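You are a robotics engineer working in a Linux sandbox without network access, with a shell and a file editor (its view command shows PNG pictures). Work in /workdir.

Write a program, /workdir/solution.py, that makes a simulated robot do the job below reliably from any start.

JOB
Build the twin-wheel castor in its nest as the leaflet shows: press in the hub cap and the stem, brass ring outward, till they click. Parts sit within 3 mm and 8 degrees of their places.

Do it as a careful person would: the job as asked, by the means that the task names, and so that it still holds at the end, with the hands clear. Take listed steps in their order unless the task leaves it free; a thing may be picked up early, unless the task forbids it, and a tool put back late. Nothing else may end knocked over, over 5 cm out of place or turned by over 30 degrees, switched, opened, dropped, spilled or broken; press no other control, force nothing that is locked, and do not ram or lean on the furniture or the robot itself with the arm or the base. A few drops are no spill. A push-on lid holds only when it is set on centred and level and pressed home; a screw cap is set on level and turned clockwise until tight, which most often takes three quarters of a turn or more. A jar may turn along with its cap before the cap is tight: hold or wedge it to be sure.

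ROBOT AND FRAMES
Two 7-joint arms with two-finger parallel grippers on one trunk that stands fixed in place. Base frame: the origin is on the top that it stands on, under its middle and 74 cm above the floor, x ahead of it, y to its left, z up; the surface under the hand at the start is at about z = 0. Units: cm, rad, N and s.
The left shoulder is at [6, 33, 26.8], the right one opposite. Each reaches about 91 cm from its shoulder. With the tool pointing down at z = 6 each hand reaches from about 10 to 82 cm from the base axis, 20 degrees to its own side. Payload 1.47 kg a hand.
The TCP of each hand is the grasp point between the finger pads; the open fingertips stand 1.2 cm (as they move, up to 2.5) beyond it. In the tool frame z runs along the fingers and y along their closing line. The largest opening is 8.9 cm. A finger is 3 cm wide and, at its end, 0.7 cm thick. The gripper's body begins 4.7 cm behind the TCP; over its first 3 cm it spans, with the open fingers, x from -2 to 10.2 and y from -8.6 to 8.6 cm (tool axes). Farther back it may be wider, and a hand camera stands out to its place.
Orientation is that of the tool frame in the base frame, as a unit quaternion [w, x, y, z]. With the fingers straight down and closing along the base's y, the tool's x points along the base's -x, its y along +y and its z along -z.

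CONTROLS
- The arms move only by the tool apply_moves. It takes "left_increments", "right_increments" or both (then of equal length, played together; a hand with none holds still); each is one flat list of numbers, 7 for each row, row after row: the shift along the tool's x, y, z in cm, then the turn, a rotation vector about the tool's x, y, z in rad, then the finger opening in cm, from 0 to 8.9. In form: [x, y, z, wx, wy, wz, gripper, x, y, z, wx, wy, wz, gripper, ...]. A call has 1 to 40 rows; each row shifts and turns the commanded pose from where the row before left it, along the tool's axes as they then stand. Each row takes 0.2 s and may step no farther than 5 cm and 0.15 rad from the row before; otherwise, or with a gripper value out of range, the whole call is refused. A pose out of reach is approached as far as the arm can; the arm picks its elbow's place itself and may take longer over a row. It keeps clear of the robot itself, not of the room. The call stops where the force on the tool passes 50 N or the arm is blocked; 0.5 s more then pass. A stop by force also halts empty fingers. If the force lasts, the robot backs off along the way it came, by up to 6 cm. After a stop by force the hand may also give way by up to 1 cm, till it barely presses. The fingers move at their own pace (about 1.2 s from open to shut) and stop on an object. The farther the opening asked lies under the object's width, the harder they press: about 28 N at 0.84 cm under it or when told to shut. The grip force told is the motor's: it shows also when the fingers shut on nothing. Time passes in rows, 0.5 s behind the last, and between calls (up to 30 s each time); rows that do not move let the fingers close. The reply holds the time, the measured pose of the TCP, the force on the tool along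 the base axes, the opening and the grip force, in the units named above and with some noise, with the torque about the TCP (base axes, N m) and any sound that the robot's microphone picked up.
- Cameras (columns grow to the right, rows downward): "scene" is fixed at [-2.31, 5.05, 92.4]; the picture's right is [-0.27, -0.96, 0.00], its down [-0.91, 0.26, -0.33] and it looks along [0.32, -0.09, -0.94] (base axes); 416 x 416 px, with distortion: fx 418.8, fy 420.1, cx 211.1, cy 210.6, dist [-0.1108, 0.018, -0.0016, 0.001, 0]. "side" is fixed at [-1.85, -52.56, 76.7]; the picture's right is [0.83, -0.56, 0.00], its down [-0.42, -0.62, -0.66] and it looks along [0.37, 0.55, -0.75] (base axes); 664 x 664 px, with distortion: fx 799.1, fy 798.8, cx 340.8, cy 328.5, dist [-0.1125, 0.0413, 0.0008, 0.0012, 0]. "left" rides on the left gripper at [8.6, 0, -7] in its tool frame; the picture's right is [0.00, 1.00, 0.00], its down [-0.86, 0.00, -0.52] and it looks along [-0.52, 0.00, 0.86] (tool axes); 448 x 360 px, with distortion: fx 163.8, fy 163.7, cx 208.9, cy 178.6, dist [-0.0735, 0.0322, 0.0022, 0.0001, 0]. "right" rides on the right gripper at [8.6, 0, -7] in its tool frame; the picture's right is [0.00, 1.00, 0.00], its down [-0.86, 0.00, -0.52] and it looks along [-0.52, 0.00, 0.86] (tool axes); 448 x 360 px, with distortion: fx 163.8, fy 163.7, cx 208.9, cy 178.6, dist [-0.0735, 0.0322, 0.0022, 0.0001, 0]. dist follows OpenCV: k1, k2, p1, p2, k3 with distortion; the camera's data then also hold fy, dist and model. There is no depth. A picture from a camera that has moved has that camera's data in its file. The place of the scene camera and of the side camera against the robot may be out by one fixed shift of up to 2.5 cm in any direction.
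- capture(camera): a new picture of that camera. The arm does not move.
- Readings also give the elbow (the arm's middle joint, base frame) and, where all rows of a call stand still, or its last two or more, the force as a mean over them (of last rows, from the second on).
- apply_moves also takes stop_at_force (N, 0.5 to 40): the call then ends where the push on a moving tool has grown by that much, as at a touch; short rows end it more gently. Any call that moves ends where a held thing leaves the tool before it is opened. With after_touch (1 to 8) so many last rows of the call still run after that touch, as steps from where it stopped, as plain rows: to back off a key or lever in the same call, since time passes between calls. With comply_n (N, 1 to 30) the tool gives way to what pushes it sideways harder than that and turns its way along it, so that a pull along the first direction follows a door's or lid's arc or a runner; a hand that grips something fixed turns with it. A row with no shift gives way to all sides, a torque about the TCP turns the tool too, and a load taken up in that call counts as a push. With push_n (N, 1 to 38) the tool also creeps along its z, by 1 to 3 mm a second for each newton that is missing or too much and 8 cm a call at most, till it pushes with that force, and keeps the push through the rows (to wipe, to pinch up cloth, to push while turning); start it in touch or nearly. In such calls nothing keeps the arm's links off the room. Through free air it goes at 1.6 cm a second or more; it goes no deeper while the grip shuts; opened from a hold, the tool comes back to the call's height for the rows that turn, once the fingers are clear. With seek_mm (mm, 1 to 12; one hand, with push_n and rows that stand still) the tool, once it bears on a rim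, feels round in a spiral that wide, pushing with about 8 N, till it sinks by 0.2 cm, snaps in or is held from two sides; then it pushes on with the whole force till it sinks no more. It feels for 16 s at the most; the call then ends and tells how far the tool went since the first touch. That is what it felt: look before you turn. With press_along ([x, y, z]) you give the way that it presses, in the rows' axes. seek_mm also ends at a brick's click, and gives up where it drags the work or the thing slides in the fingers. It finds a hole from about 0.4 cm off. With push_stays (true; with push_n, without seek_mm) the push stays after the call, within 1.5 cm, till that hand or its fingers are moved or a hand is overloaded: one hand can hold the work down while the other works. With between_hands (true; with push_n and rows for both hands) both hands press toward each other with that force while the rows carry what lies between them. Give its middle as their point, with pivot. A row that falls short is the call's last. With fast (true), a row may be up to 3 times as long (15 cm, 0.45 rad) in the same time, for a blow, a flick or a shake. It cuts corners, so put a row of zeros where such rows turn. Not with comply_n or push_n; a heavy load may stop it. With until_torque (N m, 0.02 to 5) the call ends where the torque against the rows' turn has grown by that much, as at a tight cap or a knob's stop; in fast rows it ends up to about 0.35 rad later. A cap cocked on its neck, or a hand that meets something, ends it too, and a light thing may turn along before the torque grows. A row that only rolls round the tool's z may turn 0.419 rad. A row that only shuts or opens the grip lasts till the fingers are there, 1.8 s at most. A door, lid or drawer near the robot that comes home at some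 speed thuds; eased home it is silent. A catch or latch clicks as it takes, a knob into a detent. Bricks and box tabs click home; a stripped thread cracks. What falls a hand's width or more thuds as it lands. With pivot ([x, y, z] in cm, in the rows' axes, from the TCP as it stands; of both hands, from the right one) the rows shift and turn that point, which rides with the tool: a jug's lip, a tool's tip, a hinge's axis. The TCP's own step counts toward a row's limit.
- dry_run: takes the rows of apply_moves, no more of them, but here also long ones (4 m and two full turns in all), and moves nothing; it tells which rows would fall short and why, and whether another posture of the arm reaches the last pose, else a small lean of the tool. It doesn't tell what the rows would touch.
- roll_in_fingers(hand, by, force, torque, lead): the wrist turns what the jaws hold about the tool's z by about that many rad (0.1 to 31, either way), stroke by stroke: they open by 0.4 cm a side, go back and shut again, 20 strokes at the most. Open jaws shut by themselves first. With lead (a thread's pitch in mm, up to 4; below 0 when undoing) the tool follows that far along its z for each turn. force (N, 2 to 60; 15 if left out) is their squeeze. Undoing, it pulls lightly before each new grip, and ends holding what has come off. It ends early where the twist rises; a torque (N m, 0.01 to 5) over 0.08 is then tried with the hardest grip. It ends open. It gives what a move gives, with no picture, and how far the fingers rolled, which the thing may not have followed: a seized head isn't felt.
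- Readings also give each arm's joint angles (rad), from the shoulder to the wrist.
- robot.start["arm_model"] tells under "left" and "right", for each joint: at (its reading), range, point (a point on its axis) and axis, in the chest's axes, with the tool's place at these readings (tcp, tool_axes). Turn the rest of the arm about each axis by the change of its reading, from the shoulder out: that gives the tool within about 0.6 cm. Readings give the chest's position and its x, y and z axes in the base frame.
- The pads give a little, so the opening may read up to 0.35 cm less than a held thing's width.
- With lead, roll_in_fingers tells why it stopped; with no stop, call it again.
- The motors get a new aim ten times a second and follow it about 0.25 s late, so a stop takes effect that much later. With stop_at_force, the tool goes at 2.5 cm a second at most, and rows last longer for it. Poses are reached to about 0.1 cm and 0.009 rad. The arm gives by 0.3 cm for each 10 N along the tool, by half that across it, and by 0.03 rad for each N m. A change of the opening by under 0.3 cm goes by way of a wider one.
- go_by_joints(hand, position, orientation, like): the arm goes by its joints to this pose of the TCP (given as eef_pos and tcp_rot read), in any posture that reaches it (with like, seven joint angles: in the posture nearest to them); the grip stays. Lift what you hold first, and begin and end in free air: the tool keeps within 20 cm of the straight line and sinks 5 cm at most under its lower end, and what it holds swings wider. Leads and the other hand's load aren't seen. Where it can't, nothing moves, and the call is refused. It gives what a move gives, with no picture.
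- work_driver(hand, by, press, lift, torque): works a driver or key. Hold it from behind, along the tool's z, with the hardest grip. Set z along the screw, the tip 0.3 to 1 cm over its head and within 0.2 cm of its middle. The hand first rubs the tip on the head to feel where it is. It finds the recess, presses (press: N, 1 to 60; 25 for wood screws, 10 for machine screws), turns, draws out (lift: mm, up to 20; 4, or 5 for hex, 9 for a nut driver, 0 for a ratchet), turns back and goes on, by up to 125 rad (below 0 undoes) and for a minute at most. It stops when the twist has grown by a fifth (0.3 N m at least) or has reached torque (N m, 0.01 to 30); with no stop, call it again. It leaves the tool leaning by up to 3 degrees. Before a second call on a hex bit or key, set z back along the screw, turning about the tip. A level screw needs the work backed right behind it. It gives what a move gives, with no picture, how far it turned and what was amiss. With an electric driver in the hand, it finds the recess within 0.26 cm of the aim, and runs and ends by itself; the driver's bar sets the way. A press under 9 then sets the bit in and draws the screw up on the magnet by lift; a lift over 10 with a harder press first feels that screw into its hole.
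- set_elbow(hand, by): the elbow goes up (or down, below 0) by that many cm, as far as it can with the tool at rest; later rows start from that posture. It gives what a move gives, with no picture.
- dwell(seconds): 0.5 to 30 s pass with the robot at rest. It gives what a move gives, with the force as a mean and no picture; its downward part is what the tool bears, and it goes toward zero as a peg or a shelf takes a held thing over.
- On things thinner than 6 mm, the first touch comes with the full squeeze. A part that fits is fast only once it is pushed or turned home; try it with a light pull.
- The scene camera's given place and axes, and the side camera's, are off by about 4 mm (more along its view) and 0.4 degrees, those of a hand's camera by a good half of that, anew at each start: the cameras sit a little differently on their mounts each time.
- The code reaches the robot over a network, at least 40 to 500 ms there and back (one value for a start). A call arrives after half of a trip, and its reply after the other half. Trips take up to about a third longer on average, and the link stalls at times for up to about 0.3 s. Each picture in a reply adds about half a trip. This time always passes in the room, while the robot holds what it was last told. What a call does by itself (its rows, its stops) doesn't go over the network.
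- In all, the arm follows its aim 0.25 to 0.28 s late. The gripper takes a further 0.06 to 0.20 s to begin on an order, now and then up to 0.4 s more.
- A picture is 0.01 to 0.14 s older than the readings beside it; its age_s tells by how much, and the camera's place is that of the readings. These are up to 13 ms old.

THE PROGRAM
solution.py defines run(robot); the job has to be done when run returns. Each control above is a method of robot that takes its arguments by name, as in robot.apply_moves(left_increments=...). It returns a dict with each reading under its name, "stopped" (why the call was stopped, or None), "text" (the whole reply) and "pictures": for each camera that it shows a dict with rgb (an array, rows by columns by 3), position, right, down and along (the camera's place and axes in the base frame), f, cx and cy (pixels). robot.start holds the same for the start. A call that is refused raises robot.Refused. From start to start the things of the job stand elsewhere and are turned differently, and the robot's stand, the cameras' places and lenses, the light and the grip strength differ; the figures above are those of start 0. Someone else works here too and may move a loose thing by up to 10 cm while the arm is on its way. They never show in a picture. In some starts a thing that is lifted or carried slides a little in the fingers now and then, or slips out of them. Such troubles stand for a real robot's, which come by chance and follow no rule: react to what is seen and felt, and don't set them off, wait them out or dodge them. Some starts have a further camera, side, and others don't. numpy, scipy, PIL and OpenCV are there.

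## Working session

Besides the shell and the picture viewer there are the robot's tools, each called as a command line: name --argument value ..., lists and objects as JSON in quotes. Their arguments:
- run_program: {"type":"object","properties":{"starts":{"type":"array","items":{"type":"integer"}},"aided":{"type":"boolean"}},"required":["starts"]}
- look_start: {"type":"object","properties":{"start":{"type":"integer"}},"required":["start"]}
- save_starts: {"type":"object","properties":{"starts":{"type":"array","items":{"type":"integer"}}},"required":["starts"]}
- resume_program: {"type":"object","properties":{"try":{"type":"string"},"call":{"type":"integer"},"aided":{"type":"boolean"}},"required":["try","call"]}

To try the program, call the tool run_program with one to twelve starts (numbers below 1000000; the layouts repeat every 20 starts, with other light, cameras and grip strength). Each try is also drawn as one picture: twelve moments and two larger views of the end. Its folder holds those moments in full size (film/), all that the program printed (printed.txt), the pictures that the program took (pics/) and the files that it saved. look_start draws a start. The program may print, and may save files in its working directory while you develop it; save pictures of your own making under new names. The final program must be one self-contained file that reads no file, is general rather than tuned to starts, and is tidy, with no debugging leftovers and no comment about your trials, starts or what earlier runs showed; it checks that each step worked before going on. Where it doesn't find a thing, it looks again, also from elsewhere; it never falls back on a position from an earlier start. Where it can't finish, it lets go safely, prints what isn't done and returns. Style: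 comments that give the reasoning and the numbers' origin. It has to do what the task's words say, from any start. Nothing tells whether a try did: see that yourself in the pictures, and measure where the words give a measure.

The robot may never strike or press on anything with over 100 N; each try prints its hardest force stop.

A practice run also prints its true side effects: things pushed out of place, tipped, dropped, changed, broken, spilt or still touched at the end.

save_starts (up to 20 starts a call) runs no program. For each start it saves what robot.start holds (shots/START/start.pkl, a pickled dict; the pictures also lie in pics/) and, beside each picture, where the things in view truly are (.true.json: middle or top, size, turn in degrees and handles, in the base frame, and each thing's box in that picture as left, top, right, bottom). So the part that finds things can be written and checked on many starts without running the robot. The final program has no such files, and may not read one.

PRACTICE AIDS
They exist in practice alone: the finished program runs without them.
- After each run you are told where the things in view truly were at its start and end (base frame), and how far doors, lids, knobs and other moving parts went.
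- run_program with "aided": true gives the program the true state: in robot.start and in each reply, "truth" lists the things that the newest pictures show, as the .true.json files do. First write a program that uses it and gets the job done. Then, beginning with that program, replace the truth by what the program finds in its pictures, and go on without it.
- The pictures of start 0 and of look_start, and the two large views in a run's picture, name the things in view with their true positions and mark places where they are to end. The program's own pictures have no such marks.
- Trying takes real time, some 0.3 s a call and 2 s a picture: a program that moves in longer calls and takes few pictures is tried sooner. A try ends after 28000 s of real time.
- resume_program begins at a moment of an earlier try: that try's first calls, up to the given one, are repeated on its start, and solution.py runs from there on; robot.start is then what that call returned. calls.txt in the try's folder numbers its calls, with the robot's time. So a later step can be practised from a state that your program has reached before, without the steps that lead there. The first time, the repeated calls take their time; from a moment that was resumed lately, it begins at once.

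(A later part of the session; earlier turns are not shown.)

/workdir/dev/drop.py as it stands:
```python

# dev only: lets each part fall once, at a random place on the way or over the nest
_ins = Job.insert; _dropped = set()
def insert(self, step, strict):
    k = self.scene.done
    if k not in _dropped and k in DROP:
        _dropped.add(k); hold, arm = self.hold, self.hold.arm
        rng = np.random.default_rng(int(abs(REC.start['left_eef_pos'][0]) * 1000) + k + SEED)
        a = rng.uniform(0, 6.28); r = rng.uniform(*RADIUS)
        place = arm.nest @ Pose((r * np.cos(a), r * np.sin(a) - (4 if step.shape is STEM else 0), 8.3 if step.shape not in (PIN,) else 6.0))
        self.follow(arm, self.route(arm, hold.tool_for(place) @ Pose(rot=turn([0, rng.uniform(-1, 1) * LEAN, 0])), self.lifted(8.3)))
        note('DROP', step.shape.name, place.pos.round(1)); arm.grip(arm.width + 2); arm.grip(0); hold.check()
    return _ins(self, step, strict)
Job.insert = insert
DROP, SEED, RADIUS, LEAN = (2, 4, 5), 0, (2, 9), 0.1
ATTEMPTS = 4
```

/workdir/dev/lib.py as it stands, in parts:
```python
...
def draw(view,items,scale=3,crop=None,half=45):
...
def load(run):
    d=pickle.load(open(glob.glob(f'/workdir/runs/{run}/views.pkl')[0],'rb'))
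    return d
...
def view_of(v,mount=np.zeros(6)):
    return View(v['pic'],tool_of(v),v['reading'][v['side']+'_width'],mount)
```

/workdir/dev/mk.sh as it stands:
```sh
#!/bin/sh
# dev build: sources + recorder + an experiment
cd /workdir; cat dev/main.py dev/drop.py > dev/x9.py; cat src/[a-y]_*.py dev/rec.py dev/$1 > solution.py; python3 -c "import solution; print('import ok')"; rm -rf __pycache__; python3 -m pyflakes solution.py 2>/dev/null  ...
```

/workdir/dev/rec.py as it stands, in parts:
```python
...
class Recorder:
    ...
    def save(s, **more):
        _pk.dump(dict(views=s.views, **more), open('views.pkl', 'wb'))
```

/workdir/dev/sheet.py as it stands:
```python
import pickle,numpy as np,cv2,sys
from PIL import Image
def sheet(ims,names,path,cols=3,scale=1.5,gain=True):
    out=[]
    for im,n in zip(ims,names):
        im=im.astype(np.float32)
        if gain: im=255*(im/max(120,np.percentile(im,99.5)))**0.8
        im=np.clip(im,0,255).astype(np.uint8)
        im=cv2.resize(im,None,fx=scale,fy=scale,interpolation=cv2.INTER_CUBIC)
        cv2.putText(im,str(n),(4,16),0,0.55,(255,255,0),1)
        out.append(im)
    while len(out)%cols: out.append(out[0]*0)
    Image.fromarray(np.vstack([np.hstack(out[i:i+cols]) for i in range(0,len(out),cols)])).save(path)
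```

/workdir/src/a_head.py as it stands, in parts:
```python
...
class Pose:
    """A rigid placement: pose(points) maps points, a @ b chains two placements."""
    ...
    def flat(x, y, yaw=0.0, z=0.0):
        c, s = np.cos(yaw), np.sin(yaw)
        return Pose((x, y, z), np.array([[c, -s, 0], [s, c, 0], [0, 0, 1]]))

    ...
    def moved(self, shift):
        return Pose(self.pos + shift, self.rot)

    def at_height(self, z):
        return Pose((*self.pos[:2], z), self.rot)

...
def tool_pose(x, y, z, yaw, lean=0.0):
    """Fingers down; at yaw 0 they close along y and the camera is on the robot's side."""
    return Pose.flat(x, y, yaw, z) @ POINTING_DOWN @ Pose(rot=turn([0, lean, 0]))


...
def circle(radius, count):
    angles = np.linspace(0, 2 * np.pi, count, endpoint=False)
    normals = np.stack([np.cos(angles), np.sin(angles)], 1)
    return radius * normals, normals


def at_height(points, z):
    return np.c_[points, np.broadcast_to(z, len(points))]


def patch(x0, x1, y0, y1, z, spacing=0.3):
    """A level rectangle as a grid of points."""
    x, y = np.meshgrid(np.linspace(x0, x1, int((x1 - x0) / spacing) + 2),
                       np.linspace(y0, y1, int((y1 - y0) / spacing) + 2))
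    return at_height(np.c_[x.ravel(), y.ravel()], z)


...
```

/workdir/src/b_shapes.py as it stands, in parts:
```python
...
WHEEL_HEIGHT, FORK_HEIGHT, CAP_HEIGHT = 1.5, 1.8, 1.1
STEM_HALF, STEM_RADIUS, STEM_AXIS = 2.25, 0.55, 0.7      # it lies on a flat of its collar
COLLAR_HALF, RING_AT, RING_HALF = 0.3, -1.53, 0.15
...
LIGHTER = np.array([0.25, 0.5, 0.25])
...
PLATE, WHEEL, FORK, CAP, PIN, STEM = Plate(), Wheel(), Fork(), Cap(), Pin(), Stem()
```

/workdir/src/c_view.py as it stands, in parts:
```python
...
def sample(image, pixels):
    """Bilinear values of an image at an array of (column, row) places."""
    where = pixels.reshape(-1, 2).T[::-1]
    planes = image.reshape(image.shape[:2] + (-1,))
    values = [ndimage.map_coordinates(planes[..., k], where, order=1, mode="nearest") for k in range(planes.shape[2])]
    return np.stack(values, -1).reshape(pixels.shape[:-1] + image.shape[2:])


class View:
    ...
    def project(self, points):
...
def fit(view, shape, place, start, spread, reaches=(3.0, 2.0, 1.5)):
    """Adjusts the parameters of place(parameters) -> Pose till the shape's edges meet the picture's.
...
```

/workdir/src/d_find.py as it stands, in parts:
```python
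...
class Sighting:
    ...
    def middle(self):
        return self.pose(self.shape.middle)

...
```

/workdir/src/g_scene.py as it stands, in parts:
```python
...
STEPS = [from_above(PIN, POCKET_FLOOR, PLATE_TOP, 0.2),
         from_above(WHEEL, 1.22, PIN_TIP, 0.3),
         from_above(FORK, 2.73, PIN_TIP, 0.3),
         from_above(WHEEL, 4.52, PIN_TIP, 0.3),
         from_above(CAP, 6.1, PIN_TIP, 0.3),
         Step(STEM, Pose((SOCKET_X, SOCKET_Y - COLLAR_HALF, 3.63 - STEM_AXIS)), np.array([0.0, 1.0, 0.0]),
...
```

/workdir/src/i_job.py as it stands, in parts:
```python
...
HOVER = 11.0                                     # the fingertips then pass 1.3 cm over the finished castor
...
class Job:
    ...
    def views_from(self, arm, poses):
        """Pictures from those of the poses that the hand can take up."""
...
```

View /workdir/runs/036_start54/film.png

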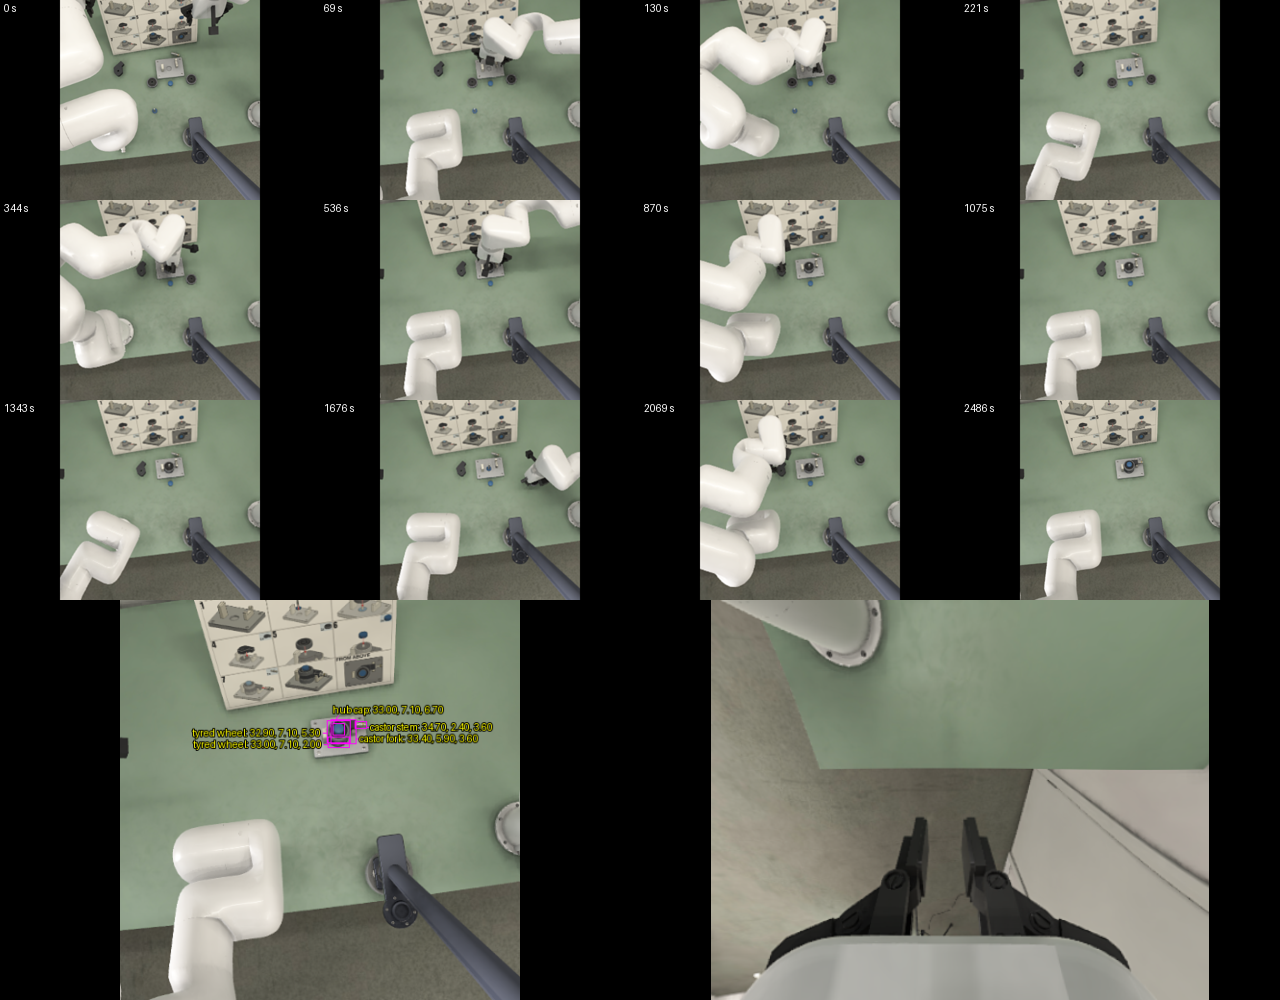

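```bash
cd /workdir/runs/036_start54; ls pics | wc -l; ls pics | head -8; head -c 700 calls.txt; echo; grep -c . calls.txt; grep -n capture calls.txt | awk '{printf "%s ", $0} NR%4==0 {print ""}' | cut -c1-220 | head -20
```

```text
418
000_left.json
000_left.png
000_right.json
000_right.png
000_scene.json
000_scene.png
000_side.json
000_side.png
1 3.4 s apply_moves
2 13.5 s apply_moves
3 16.6 s apply_moves
4 18.1 s dwell
5 18.6 s capture
6 20.5 s dwell
7 20.9 s capture
8 34.8 s dry_run
9 38.8 s apply_moves
10 39.3 s dry_run
11 43.1 s apply_moves
12 44.5 s dwell
13 45.0 s capture
14 45.9 s dry_run
15 48.1 s apply_moves
16 49.6 s dwell
17 50.1 s capture
18 51.0 s dry_run
19 55.0 s apply_moves
20 56.6 s dwell
21 57.1 s capture
22 58.1 s dry_run
23 62.3 s apply_moves
24 63.8 s dwell
25 64.3 s capture
26 65.2 s dry_run
27 67.3 s apply_moves
28 68.8 s dwell
29 69.3 s capture
30 70.3 s dry_run
31 74.3 s apply_moves
32 75.8 s dwell
33 76.3 s capture
34 79.5 s dry_run
35 87.3 s apply_moves
36 87.9 s dry_run
37 93.7 s apply_moves
38 95.1 s dw
1157
5:5 18.6 s capture 7:7 20.9 s capture 13:13 45.0 s capture 17:17 50.1 s capture 
21:21 57.1 s capture 25:25 64.3 s capture 29:29 69.3 s capture 33:33 76.3 s capture 
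39:39 95.6 s capture 43:43 100.6 s capture 47:47 107.4 s capture 51:51 114.6 s capture 
55:55 119.5 s capture 59:59 126.6 s capture 72:72 152.7 s capture 82:82 173.9 s capture 
96:96 211.1 s capture 103:103 228.3 s capture 113:113 246.7 s capture 118:118 255.0 s capture 
127:127 271.5 s capture 131:131 276.6 s capture 142:142 304.0 s capture 147:147 310.6 s capture 
157:157 326.7 s capture 164:164 337.9 s capture 168:168 344.0 s capture 172:172 350.4 s capture 
176:176 358.2 s capture 180:180 367.6 s capture 184:184 374.2 s capture 191:191 389.5 s capture 
195:195 411.5 s capture 199:199 418.3 s capture 203:203 425.1 s capture 207:207 432.1 s capture 
212:212 450.4 s capture 224:224 470.4 s capture 228:228 475.2 s capture 238:238 495.1 s capture 
242:242 501.6 s capture 246:246 509.9 s capture 250:250 515.0 s capture 254:254 522.9 s capture 
258:258 529.5 s capture 262:262 537.9 s capture 266:266 546.3 s capture 273:273 565.3 s capture 
277:277 574.8 s capture 281:281 581.1 s capture 285:285 594.6 s capture 289:289 601.4 s capture 
293:293 608.2 s capture 297:297 614.8 s capture 301:301 631.7 s capture 305:305 637.9 s capture 
309:309 646.2 s capture 313:313 652.6 s capture 317:317 659.0 s capture 322:322 665.4 s capture 
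326:326 672.6 s capture 330:330 681.6 s capture 334:334 690.8 s capture 338:338 697.4 s capture 
345:345 712.1 s capture 351:351 733.4 s capture 355:355 740.2 s capture 359:359 746.8 s capture 
363:363 753.6 s capture 368:368 770.0 s capture 372:372 776.6 s capture 376:376 785.9 s capture 
380:380 795.2 s capture 384:384 801.7 s capture 391:391 816.7 s capture 397:397 837.1 s capture 
401:401 843.8 s capture 405:405 850.6 s capture 409:409 857.5 s capture 414:414 876.7 s capture 
```

```bash
cd /workdir; grep -h '^# hop' runs/03[0-5]_start*/log.txt | grep False | awk '{print}' | grep -v -E '\[ ?-?[0-9.]+ +-0\.[3-6]' | head; cat dev/main.py > dev/x10.py; cat >> dev/x10.py <<'E'

_build = Job.build
def all_sides(self, k):
    old = REC.tag
    for arm in ([self.working] if self.working else self.arms[:1]):
        seat = arm.nest
        REC.tag = f'stage{k}'
        for view in self.views_from(arm, [tool_pose(*seat.pos[:2], HOVER + 1, arm.sign * (np.pi / 2 + side)) for side in (0.0, 1.2, -1.2)]): pass
    REC.tag = old
def build(self, step, part, strict):
    k = [s is step for s in STEPS].index(True)
    if k == 0: all_sides(self, 0)
    _build(self, step, part, strict)
    self.scene.done = k + 1
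    all_sides(self, k + 1)
Job.build = build
E
dev/mk.sh x10.py
```

```text
# hop 0 [0.03 0.   0.12] [-0.3 -3.9  1.1] False
import ok
```

run_program --starts '[54,42,29,33,38,47]' --aided true

```text
start 54: the program ran to its end; ended at 889 s after 461 calls; force stops 0; side effects: none; picture: runs/037_start54/film.png
truly, at the start (base frame, cm): axle pin middle [13.7, 16.1, 3.0], turned 168.0 degrees; tyred wheel middle [27.2, 15.7, 0.8], turned 176.0 degrees; tyred wheel middle [26.6, -2.8, 0.8], turned -102.0 degrees; castor fork middle [35.8, 30.5, 0.9], turned 133.0 degrees; hub cap middle [25.8, 7.2, 0.6], turned 1.0 degrees; castor stem middle [40.2, 2.9, 0.7], turned -25.0 degrees; leaflet middle [54.3, 12.7, 13.3], turned -87.0 degrees
truly, at the end (base frame, cm): axle pin middle [33.0, 7.1, 3.7], turned -174.0 degrees; tyred wheel middle [33.0, 7.1, 2.0], turned 117.0 degrees; tyred wheel middle [33.0, 7.1, 5.3], turned -72.0 degrees; castor fork middle [33.5, 5.9, 3.6], turned 96.0 degrees; hub cap middle [33.0, 7.1, 6.7], turned -88.0 degrees; castor stem middle [34.8, 2.4, 3.6], turned 1.0 degrees
Step 3: the fork slipped out of the fingers.
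Step 6: room had to be made to take the stem.
The castor is built.

start 42: the program ran to its end; ended at 745 s after 436 calls; force stops 0; side effects: none; picture: runs/037_start42/film.png
truly, at the start (base frame, cm): axle pin middle [16.7, 4.3, 3.0], turned 138.0 degrees; tyred wheel middle [33.8, 18.2, 0.8], turned 133.0 degrees; tyred wheel middle [10.5, -9.8, 0.8], turned -178.0 degrees; castor fork middle [17.0, 17.7, 0.9], turned 117.0 degrees; hub cap middle [21.6, -13.7, 0.6], turned 59.0 degrees; castor stem middle [10.0, -18.5, 0.7], turned -33.0 degrees; leaflet middle [49.8, -8.5, 13.3], turned -87.0 degrees
truly, at the end (base frame, cm): axle pin middle [22.9, -2.9, 3.7], turned 101.0 degrees; tyred wheel middle [22.9, -2.9, 2.0], turned 39.0 degrees; tyred wheel middle [22.9, -3.0, 5.3], turned -169.0 degrees; castor fork middle [23.4, -4.1, 3.6], turned 98.0 degrees; hub cap middle [22.9, -2.9, 6.7], turned 72.0 degrees; castor stem middle [24.7, -7.6, 3.6], turned 180.0 degrees; armrest sleeve middle [36.4, 87.5, 8.1], turned -87.0 degrees
Step 6: the stem slipped out of the fingers.
The castor is built.

start 29: the program ran to its end; ended at 841 s after 424 calls; force stops 0; side effects: none; picture: runs/037_start29/film.png
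truly, at the start (base frame, cm): axle pin middle [23.7, 5.3, 3.0], turned -81.0 degrees; tyred wheel middle [19.0, 19.9, 0.8], turned 21.0 degrees; tyred wheel middle [25.2, -3.0, 0.8], turned -131.0 degrees; castor fork middle [28.5, 22.3, 0.9], turned 135.0 degrees; hub cap middle [35.4, -26.3, 0.6], turned 81.0 degrees; castor stem middle [25.8, -15.3, 0.7], turned -32.0 degrees; leaflet middle [53.6, -2.4, 13.3], turned -74.0 degrees
truly, at the end (base frame, cm): axle pin middle [33.0, 2.1, 3.7], turned -125.0 degrees; tyred wheel middle [33.0, 2.1, 5.3], turned 20.0 degrees; tyred wheel middle [33.0, 2.1, 2.0], turned -56.0 degrees; castor fork middle [33.5, 0.9, 3.6], turned 96.0 degrees; hub cap middle [33.0, 2.1, 6.7], turned -173.0 degrees; castor stem middle [34.7, -2.6, 3.6], turned -1.0 degrees
Step 6: the stem slipped out of the fingers.
Step 6: room had to be made to take the stem.
The castor is built.

start 33: the program ran to its end; ended at 1062 s after 582 calls; force stops 0; side effects: none; picture: runs/037_start33/film.png
truly, at the start (base frame, cm): axle pin middle [26.1, 6.4, 3.0], turned -156.0 degrees; tyred wheel middle [31.6, 26.1, 0.8], turned 91.0 degrees; tyred wheel middle [12.8, 2.8, 0.8], turned 22.0 degrees; castor fork middle [18.8, 41.3, 0.9], turned 152.0 degrees; hub cap middle [37.2, -14.1, 0.6], turned -68.0 degrees; castor stem middle [36.0, -3.4, 0.7], turned -42.0 degrees; leaflet middle [54.3, 23.4, 13.3], turned -75.0 degrees
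truly, at the end (base frame, cm): axle pin middle [28.0, 17.1, 3.7], turned 168.0 degrees; tyred wheel middle [28.0, 17.1, 5.3], turned 91.0 degrees; tyred wheel middle [28.0, 17.1, 2.0], turned 66.0 degrees; castor fork middle [28.5, 15.9, 3.6], turned 96.0 degrees; hub cap middle [28.0, 17.1, 6.7], turned -13.0 degrees; castor stem middle [29.7, 12.4, 3.6], turned -1.0 degrees
Step 3: the fork slipped out of the fingers.
Step 3: room had to be made to take the fork.
Step 3: the fork slipped out of the fingers.
The castor is built.

start 38: the program ran to its end; ended at 474 s after 356 calls; force stops 0; side effects: none; picture: runs/037_start38/film.png
truly, at the start (base frame, cm): axle pin middle [21.6, 20.0, 3.0], turned 124.0 degrees; tyred wheel middle [33.7, 3.4, 0.8], turned 69.0 degrees; tyred wheel middle [27.8, -19.6, 0.8], turned -172.0 degrees; castor fork middle [31.3, 15.1, 0.9], turned 135.0 degrees; hub cap middle [16.5, -12.9, 0.6], turned 91.0 degrees; castor stem middle [33.8, -21.8, 0.7], turned -24.0 degrees; leaflet middle [58.4, -9.1, 13.3], turned -104.0 degrees
truly, at the end (base frame, cm): axle pin middle [33.0, -7.9, 3.7], turned 78.0 degrees; tyred wheel middle [32.9, -7.9, 5.3], turned 37.0 degrees; tyred wheel middle [33.0, -8.0, 2.0], turned -113.0 degrees; castor fork middle [33.4, -9.1, 3.6], turned 96.0 degrees; hub cap middle [33.0, -7.9, 6.7], turned 105.0 degrees; castor stem middle [34.7, -12.6, 3.6], turned 0.0 degrees; armrest sleeve middle [46.4, 82.5, 8.1], turned -87.0 degrees
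The castor is built.

start 47: the program ran to its end; ended at 1451 s after 718 calls; force stops 0; side effects: none; picture: runs/037_start47/film.png
truly, at the start (base frame, cm): axle pin middle [18.6, 10.9, 3.0], turned 27.0 degrees; tyred wheel middle [23.6, 17.8, 0.8], turned 47.0 degrees; tyred wheel middle [22.2, -14.4, 0.8], turned 36.0 degrees; castor fork middle [19.2, 31.0, 0.9], turned 111.0 degrees; hub cap middle [11.6, 11.9, 0.6], turned -65.0 degrees; castor stem middle [27.6, -2.2, 0.7], turned 1.0 degrees; leaflet middle [50.0, -3.0, 13.3], turned -72.0 degrees
truly, at the end (base frame, cm): axle pin middle [28.0, 6.9, 3.7], turned -19.0 degrees; tyred wheel middle [28.0, 7.0, 2.0], turned 2.0 degrees; tyred wheel middle [22.2, -14.4, 0.8], turned 36.0 degrees; castor fork middle [12.9, 29.2, 0.9], turned 111.0 degrees; hub cap middle [11.6, 11.9, 0.6], turned -65.0 degrees; castor stem middle [27.6, -2.2, 0.7], turned 1.0 degrees
Step 3: the fingers shut at 0.0 cm, not on the fork.
Step 3: there is no room to take the fork.
Step 3: there is no room to take the fork.
Step 3: there is no room to take the fork.
Step 3: there is no room to take the fork.
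Step 3: there is no room to take the fork.
Step 3: there is no room to take the fork.
Step 3: there is no room to take the fork.
Step 3: there is no room to take the fork.
Step 3: there is no room to take the fork.
Step 3: there is no room to take the fork.
Step 3: there is no room to take the fork.
Not put in: fork, wheel, hub cap, stem.
```

```bash
cd /workdir; awk '/TROUBLE the fingers shut/{f=1} f' runs/037_start47/log.txt | sed -E 's/ T\[[^]]*\]//; s/ z\[[^]]*\]//' | cut -c1-210 | head -34; cd dev; python3 - <<'E'
from lib import *
d=load('037_start47'); 
for i,v in enumerate(d['views']):
    if v['tag']=='fork' and i<45: print(i,v['n'],v['side'],v['reading'][v['side']+'_eef_pos'],end='; ')
d=load('037_start42'); ims=[]
for v in d['views'][-3:]:
    p,y=d['nests'][v['side']]; w=view_of(v,d['mounts'][v['side']])
    ims.append(draw(w,[],4,Pose.flat(p[0],p[1],y)([1.5,-4,3.6]),45))
e=np.array(Image.open(sorted(glob.glob('/workdir/runs/037_start47/film/*.png'))[-1]).convert('RGB').resize((360,360)))
Image.fromarray(np.hstack(ims+[e])).save('/workdir/v/a.png')
E
```

```text
# TROUBLE the fingers shut at 0.0 cm, not on the fork
187 apply r  3r d[0.0, 0.0, 0.0] g2.0 t290.2 p[21.77, 28.82, 2.75] yaw-62.2 F[-0.03, -0.08, 0.02] w2.01 f0.0 j[1.2, 0.8, 0.2, 1.4, -0.2, 0.9, -0.6]
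188 apply r  3r d[-0.01, -0.04, -9.25] g2.0 t291.7 p[22.05, 28.63, 12.14] yaw-62.2 F[0.3, -0.5, 0.8] w2.01 f0.1 j[1.2, 0.7, 0.2, 1.4, -0.2, 1.1, -0.7]
189 dwell r  t292.9 p[22.05, 28.63, 12.1] yaw-62.2 F[-0.15, -0.36, 0.02] w2.01 f0.0 j[1.2, 0.7, 0.2, 1.4, -0.2, 1.1, -0.7]
190 captu r  | view 31
191 dry_r r  28r d[-78.32, -20.1, -17.79] g2.0 | every row is in reach
192 apply r  39r d[-78.35, -19.98, -17.79] g2.0 t303.3 p[21.77, -51.85, 30.12] yaw-90.0 F[0.1, 0.3, 0.2] w2.01 f0.1 j[-0.0, -1.0, -0.5, 2.5, -0.4, 1.6, -1.9]
193 dry_r l  21r d[6.89, 14.7, 17.99] g8.9 | every row is in reach
194 apply l  26r d[6.93, 14.74, 17.99] g8.9 t309.5 p[20.5, 20.5, 11.9] yaw-136.0 F[0.7, -0.4, 0.0] w8.87 f0.0 j[0.1, -1.2, 0.7, 3.1, 0.7, 1.2, 1.0]
195 dwell l  t310.7 p[20.52, 20.51, 11.9] yaw-136.1 F[-0.19, -0.32, 0.1] w8.87 f0.1 j[0.1, -1.2, 0.7, 3.1, 0.7, 1.2, 1.0]
196 captu l  | view 32
# TROUBLE there is no room to take the fork
197 apply l  3r d[0.0, 0.0, 0.0] g8.9 t314.3 p[20.52, 20.51, 11.9] yaw-136.1 F[-0.01, 0.0, 0.09] w8.87 f0.0 j[0.1, -1.2, 0.7, 3.1, 0.7, 1.2, 1.0]
198 apply l  1r d[0.02, 0.01, -0.1] g8.9 t315.2 p[20.46, 20.38, 12.01] yaw-136.1 F[0.8, 0.9, -0.7] w8.87 f0.1 j[0.1, -1.2, 0.7, 3.1, 0.7, 1.2, 1.0]
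199 dwell l  t316.3 p[20.45, 20.39, 12.0] yaw-136.1 F[-0.23, 0.09, -0.06] w8.87 f0.2 j[0.1, -1.2, 0.7, 3.1, 0.7, 1.2, 1.0]
200 captu l  | view 33
201 dry_r l  3r d[-0.26, 0.01, 0.0] g8.9 | every row is in reach
202 apply l  3r d[-0.26, 0.01, 0.0] g8.9 t320.1 p[20.26, 20.17, 12.12] yaw-135.6 F[0.6, 0.2, -0.1] w8.87 f0.0 j[0.1, -1.2, 0.7, 3.1, 0.7, 1.3, 1.0]
203 dwell l  t321.3 p[20.26, 20.17, 12.11] yaw-135.6 F[0.07, -0.01, -0.08] w8.87 f0.0 j[0.1, -1.2, 0.7, 3.1, 0.7, 1.3, 1.0]
204 captu l  | view 34
# TROUBLE there is no room to take the fork
205 apply l  3r d[0.0, 0.0, 0.0] g8.9 t325.0 p[20.26, 20.17, 12.11] yaw-135.6 F[0.05, -0.17, 0.14] w8.87 f0.0 j[0.1, -1.2, 0.7, 3.1, 0.7, 1.3, 1.0]
206 apply l  1r d[-0.07, 0.02, -0.07] g8.9 t325.9 p[20.15, 20.03, 12.11] yaw-135.6 F[0.5, 0.3, -0.5] w8.87 f0.1 j[0.2, -1.2, 0.7, 3.1, 0.7, 1.3, 1.0]
207 dwell l  t327.1 p[20.16, 20.03, 12.12] yaw-135.6 F[0.18, 0.24, 0.07] w8.87 f0.0 j[0.2, -1.2, 0.7, 3.1, 0.7, 1.3, 1.0]
208 captu l  | view 35
209 dry_r l  3r d[0.21, -0.04, 0.11] g8.9 | every row is in reach
210 apply l  3r d[0.21, -0.04, 0.11] g8.9 t329.9 p[20.22, 20.31, 12.0] yaw-135.6 F[0.0, 1.1, -0.8] w8.87 f0.0 j[0.2, -1.2, 0.7, 3.1, 0.6, 1.2, 1.0]
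211 dwell l  t331.1 p[20.22, 20.31, 12.0] yaw-135.6 F[0.01, -0.04, -0.26] w8.87 f0.2 j[0.2, -1.2, 0.7, 3.1, 0.6, 1.2, 1.0]
212 captu l  | view 36
# TROUBLE there is no room to take the fork
213 apply l  3r d[0.0, 0.0, 0.0] g8.9 t334.8 p[20.21, 20.31, 12.0] yaw-135.6 F[0.05, -0.11, -0.06] w8.87 f0.0 j[0.2, -1.2, 0.7, 3.1, 0.6, 1.2, 1.0]
214 apply l  1r d[-0.06, -0.07, 0.0] g8.9 t335.7 p[20.12, 20.28, 12.1] yaw-135.6 F[0.1, -0.8, 0.4] w8.87 f0.1 j[0.2, -1.2, 0.7, 3.1, 0.6, 1.3, 1.0]
215 dwell l  t336.9 p[20.11, 20.28, 12.09] yaw-135.6 F[0.0, 0.13, 0.1] w8.87 f0.0 j[0.2, -1.2, 0.7, 3.1, 0.6, 1.3, 1.0]
216 captu l  | view 37
30 173 left [22.26, 24.5, 12.18]; 31 190 right [22.05, 28.63, 12.1]; 32 196 left [20.52, 20.51, 11.9]; 33 200 left [20.45, 20.39, 12.0]; 34 204 left [20.26, 20.17, 12.11]; 35 208 left [20.16, 20.03, 12.12]; 36 212 left [20.22, 20.31, 12.0]; 37 216 left [20.11, 20.28, 12.09]; 38 220 left [27.96, 6.83, 12.03]; 39 224 left [28.01, 6.96, 12.02]; 40 228 left [27.9, 6.86, 11.98]; 41 232 left [27.96, 6.94, 19.86]; 42 236 left [27.89, 7.04, 19.95]; 43 240 left [27.76, 22.94, 29.77]; 44 246 right [27.91, -8.75, 29.82]; 
```

View /workdir/v/a.png

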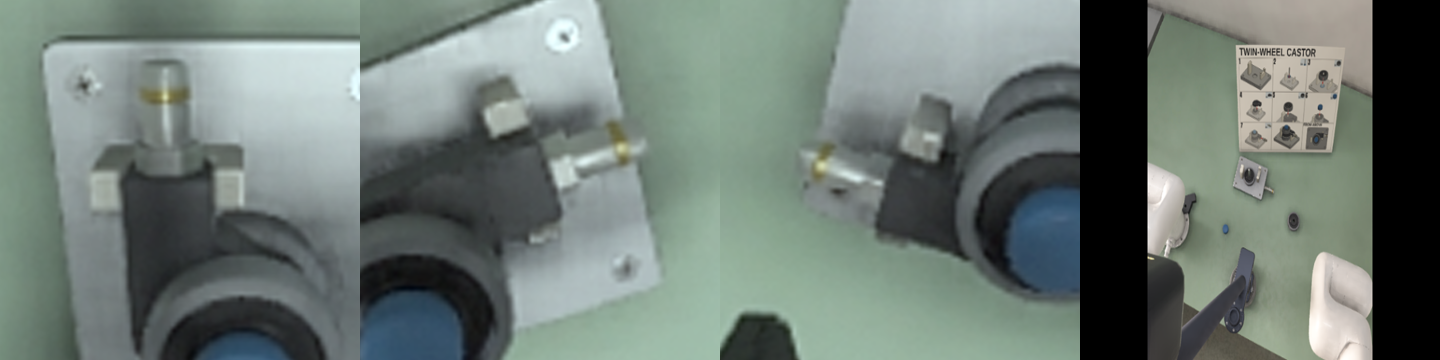

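```bash
cd /workdir/dev; python3 - <<'E'
from lib import *
d=load('037_start47'); ims=[]
for i in (31,32,43):
    v=d['views'][i]; w=view_of(v,d['mounts'][v['side']])
    im=draw(w,[],5)
    for p in np.vstack([at_height(circle(6.6,60)[0]+[6,33],0),at_height(circle(5.4,60)[0]+[6,33],8)]):
        c=((w.project(p)+.5)*5).astype(int); cv2.circle(im,(int(c[0]),int(c[1])),2,(255,0,0),-1)
    c=((w.project(np.array([11,30.,1]))+.5)*5).astype(np.float32)
    ims.append(cv2.getRectSubPix(im,(450,450),(float(c[0]),float(c[1]))))
Image.fromarray(np.hstack(ims)).save('/workdir/v/a.png')
E
```

```text
(no output)
```

View /workdir/v/a.png

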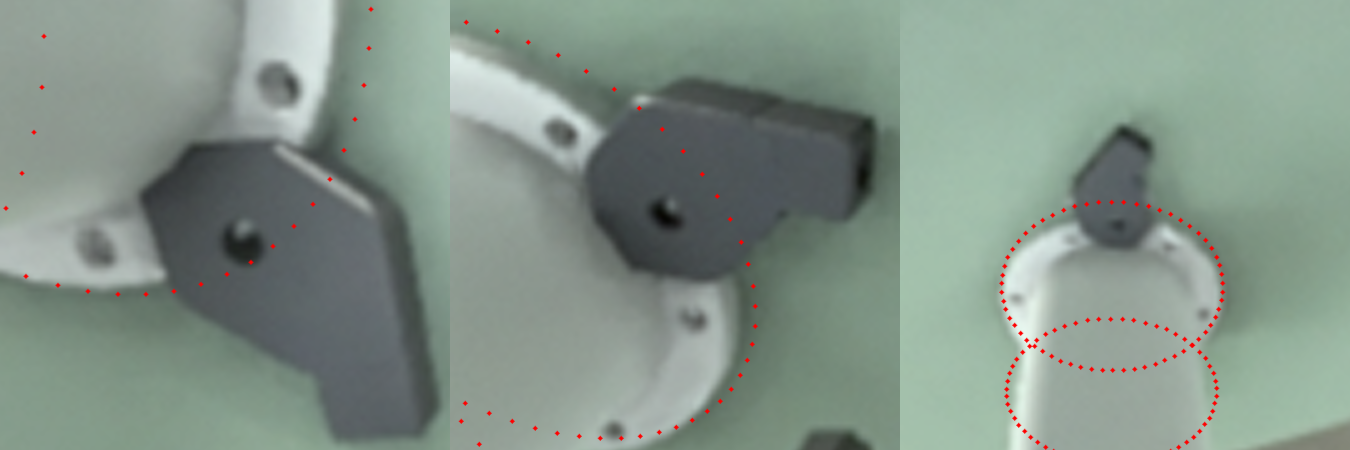

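```bash
cd /workdir/dev; python3 - <<'E'
from lib import *
d=load('037_start47'); ims=[]
for i in (31,32):
    v=d['views'][i]; w=view_of(v,d['mounts'][v['side']])
    im=draw(w,[],4)
    for (r,z,col) in ((6.3,0,(255,0,0)),(6.3,0.8,(0,0,255)),(4.8,0.8,(255,255,0)),(4.8,6,(255,0,255)),(4.8,12,(0,255,255))):
      for p in at_height(circle(r,70)[0]+[6,33],z):
        c=((w.project(p)+.5)*4).astype(int); cv2.circle(im,(int(c[0]),int(c[1])),1,col,-1)
    c=((w.project(np.array([8,32.,2]))+.5)*4).astype(np.float32)
    ims.append(cv2.getRectSubPix(im,(640,640),(float(c[0]),float(c[1]))))
Image.fromarray(np.hstack(ims)).save('/workdir/v/a.png')
E
```

```text
(no output)
```

View /workdir/v/a.png

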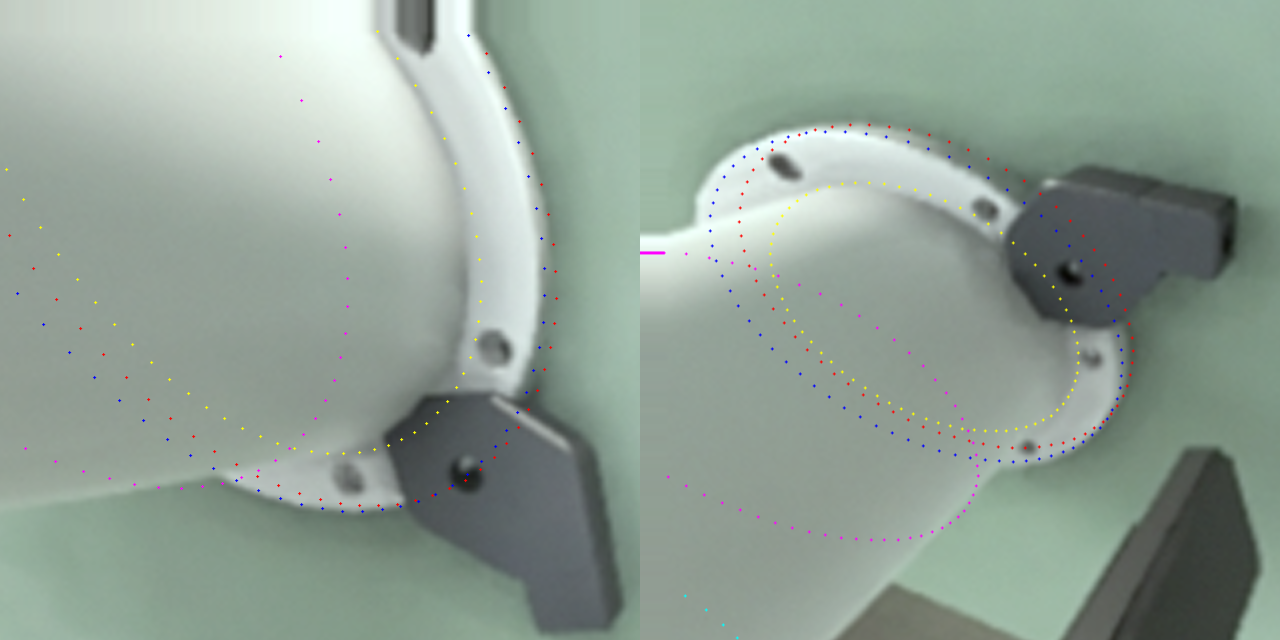

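```bash
cd /workdir/dev; cat > t_seat2.py <<'E'
from lib import *
import collections
def stage_of(truth,nest):
    n=0
    for st in STEPS[:5]:
        m=(nest@st.seat)({PIN:(0,0,2.95),WHEEL:(0,0,0.75),FORK:(0.5,-1.27,0.9),CAP:(0,0,0.55)}[st.shape])
        if any(np.linalg.norm(np.array(t['centre'])-m)<0.4 for t in truth or []): n=STEPS.index(st)+1 if False else [s is st for s in STEPS].index(True)+1
    return n
data=[]
for f in sorted(glob.glob('/workdir/runs/037_start*')):
    run=f.split('/')[-1]; d=load(run)
    for i,r in enumerate(d['views']):
        if r['tag'].startswith('stage'):
            p,y=d['nests'][r['side']]; data.append((run,i,int(r['tag'][5:]),view_of(r,d['mounts'][r['side']]),Pose.flat(p[0],p[1],y)))
pickle.dump([(a,b,c) for a,b,c,_,_ in data],open('/tmp/idx.pkl','wb'))
R=collections.defaultdict(list)
for run,i,k,v,nest in data:
    for j in (k-1,k):
        if not 0<=j<6: continue
        st=STEPS[j]; seat=nest@st.seat
        off,a=fit(v,st.shape,lambda off: seat.moved([*off,0]),(0,0),(.3,.3))
        sh=st.shape; pose=seat.moved([*off,0])
        if sh is FORK: cue=sample(v.cues['dim'],v.project(seat(patch(1.3,2.4,-4.1,-2.6,FORK_HEIGHT)))).mean()
        elif sh is WHEEL:
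            inner,outer=(sample(v.image,v.project(pose(at_height(circle(r,32)[0],WHEEL_HEIGHT))))@LIGHTER for r in (1.8,2.27))
            cue=np.mean((outer>1.25*inner)&(inner<0.6))
        elif sh is STEM: cue=sample(v.cues['brass'],v.project(seat([(x,RING_AT,STEM_AXIS+.5) for x in (-.2,0,.2)]))).mean()
        else: cue=sample(v.cues['blue'],v.project(pose(at_height(circle(.8,16)[0],sh.middle[2]*2)))).mean()
        R[j,j<k].append((round(a,2),round(float(np.linalg.norm(off)),2),round(float(cue),2)))
for key in sorted(R):
    a=np.array(R[key]); print(STEPS[key[0]].shape.name,key,len(a),'agree',np.sort(a[:,0])[[0,1,2,-3,-2,-1]],'off',np.sort(a[:,1])[[0,-2,-1]],'cue',np.sort(a[:,2])[[0,1,2,-3,-2,-1]])
E
python3 t_seat2.py
```

```text
axle pin (0, False) 18 agree [0. 0. 0. 0. 0. 0.] off [0. 0. 0.] cue [0. 0. 0. 0. 0. 0.]
axle pin (0, True) 18 agree [0.73 0.82 0.97 1.   1.   1.  ] off [0.   0.17 0.18] cue [0.43 0.61 0.63 0.78 0.78 0.79]
wheel (1, False) 18 agree [0.08 0.12 0.16 0.25 0.26 0.27] off [0.18 0.35 0.37] cue [0.03 0.06 0.09 0.25 0.25 0.25]
wheel (1, True) 18 agree [0.41 0.42 0.45 0.77 0.78 0.78] off [0.01 0.14 0.16] cue [0.69 0.69 0.75 0.91 0.91 0.91]
fork (2, False) 18 agree [0.19 0.19 0.23 0.35 0.35 0.38] off [0.06 0.3  0.32] cue [0.   0.01 0.02 0.43 0.45 0.55]
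fork (2, True) 15 agree [0.46 0.51 0.54 0.75 0.75 0.8 ] off [0.03 0.12 0.14] cue [1. 1. 1. 1. 1. 1.]
wheel (3, False) 15 agree [0.13 0.13 0.14 0.21 0.23 0.23] off [0.09 0.39 0.4 ] cue [0.06 0.09 0.09 0.28 0.34 0.38]
wheel (3, True) 15 agree [0.53 0.61 0.64 0.74 0.75 0.8 ] off [0.04 0.13 0.15] cue [0.97 1.   1.   1.   1.   1.  ]
hub cap (4, False) 15 agree [0. 0. 0. 0. 0. 0.] off [0. 0. 0.] cue [0. 0. 0. 0. 0. 0.]
hub cap (4, True) 15 agree [0.98 0.98 1.   1.   1.   1.  ] off [0.06 0.13 0.16] cue [0.55 0.66 0.76 0.96 0.99 1.  ]
stem (5, False) 15 agree [0.   0.   0.   0.23 0.25 0.27] off [0.   0.42 0.56] cue [0. 0. 0. 0. 0. 0.]
stem (5, True) 15 agree [0.27 0.33 0.38 0.5  0.5  0.5 ] off [0.08 0.24 0.31] cue [0.21 0.22 0.25 0.77 0.79 0.83]
```

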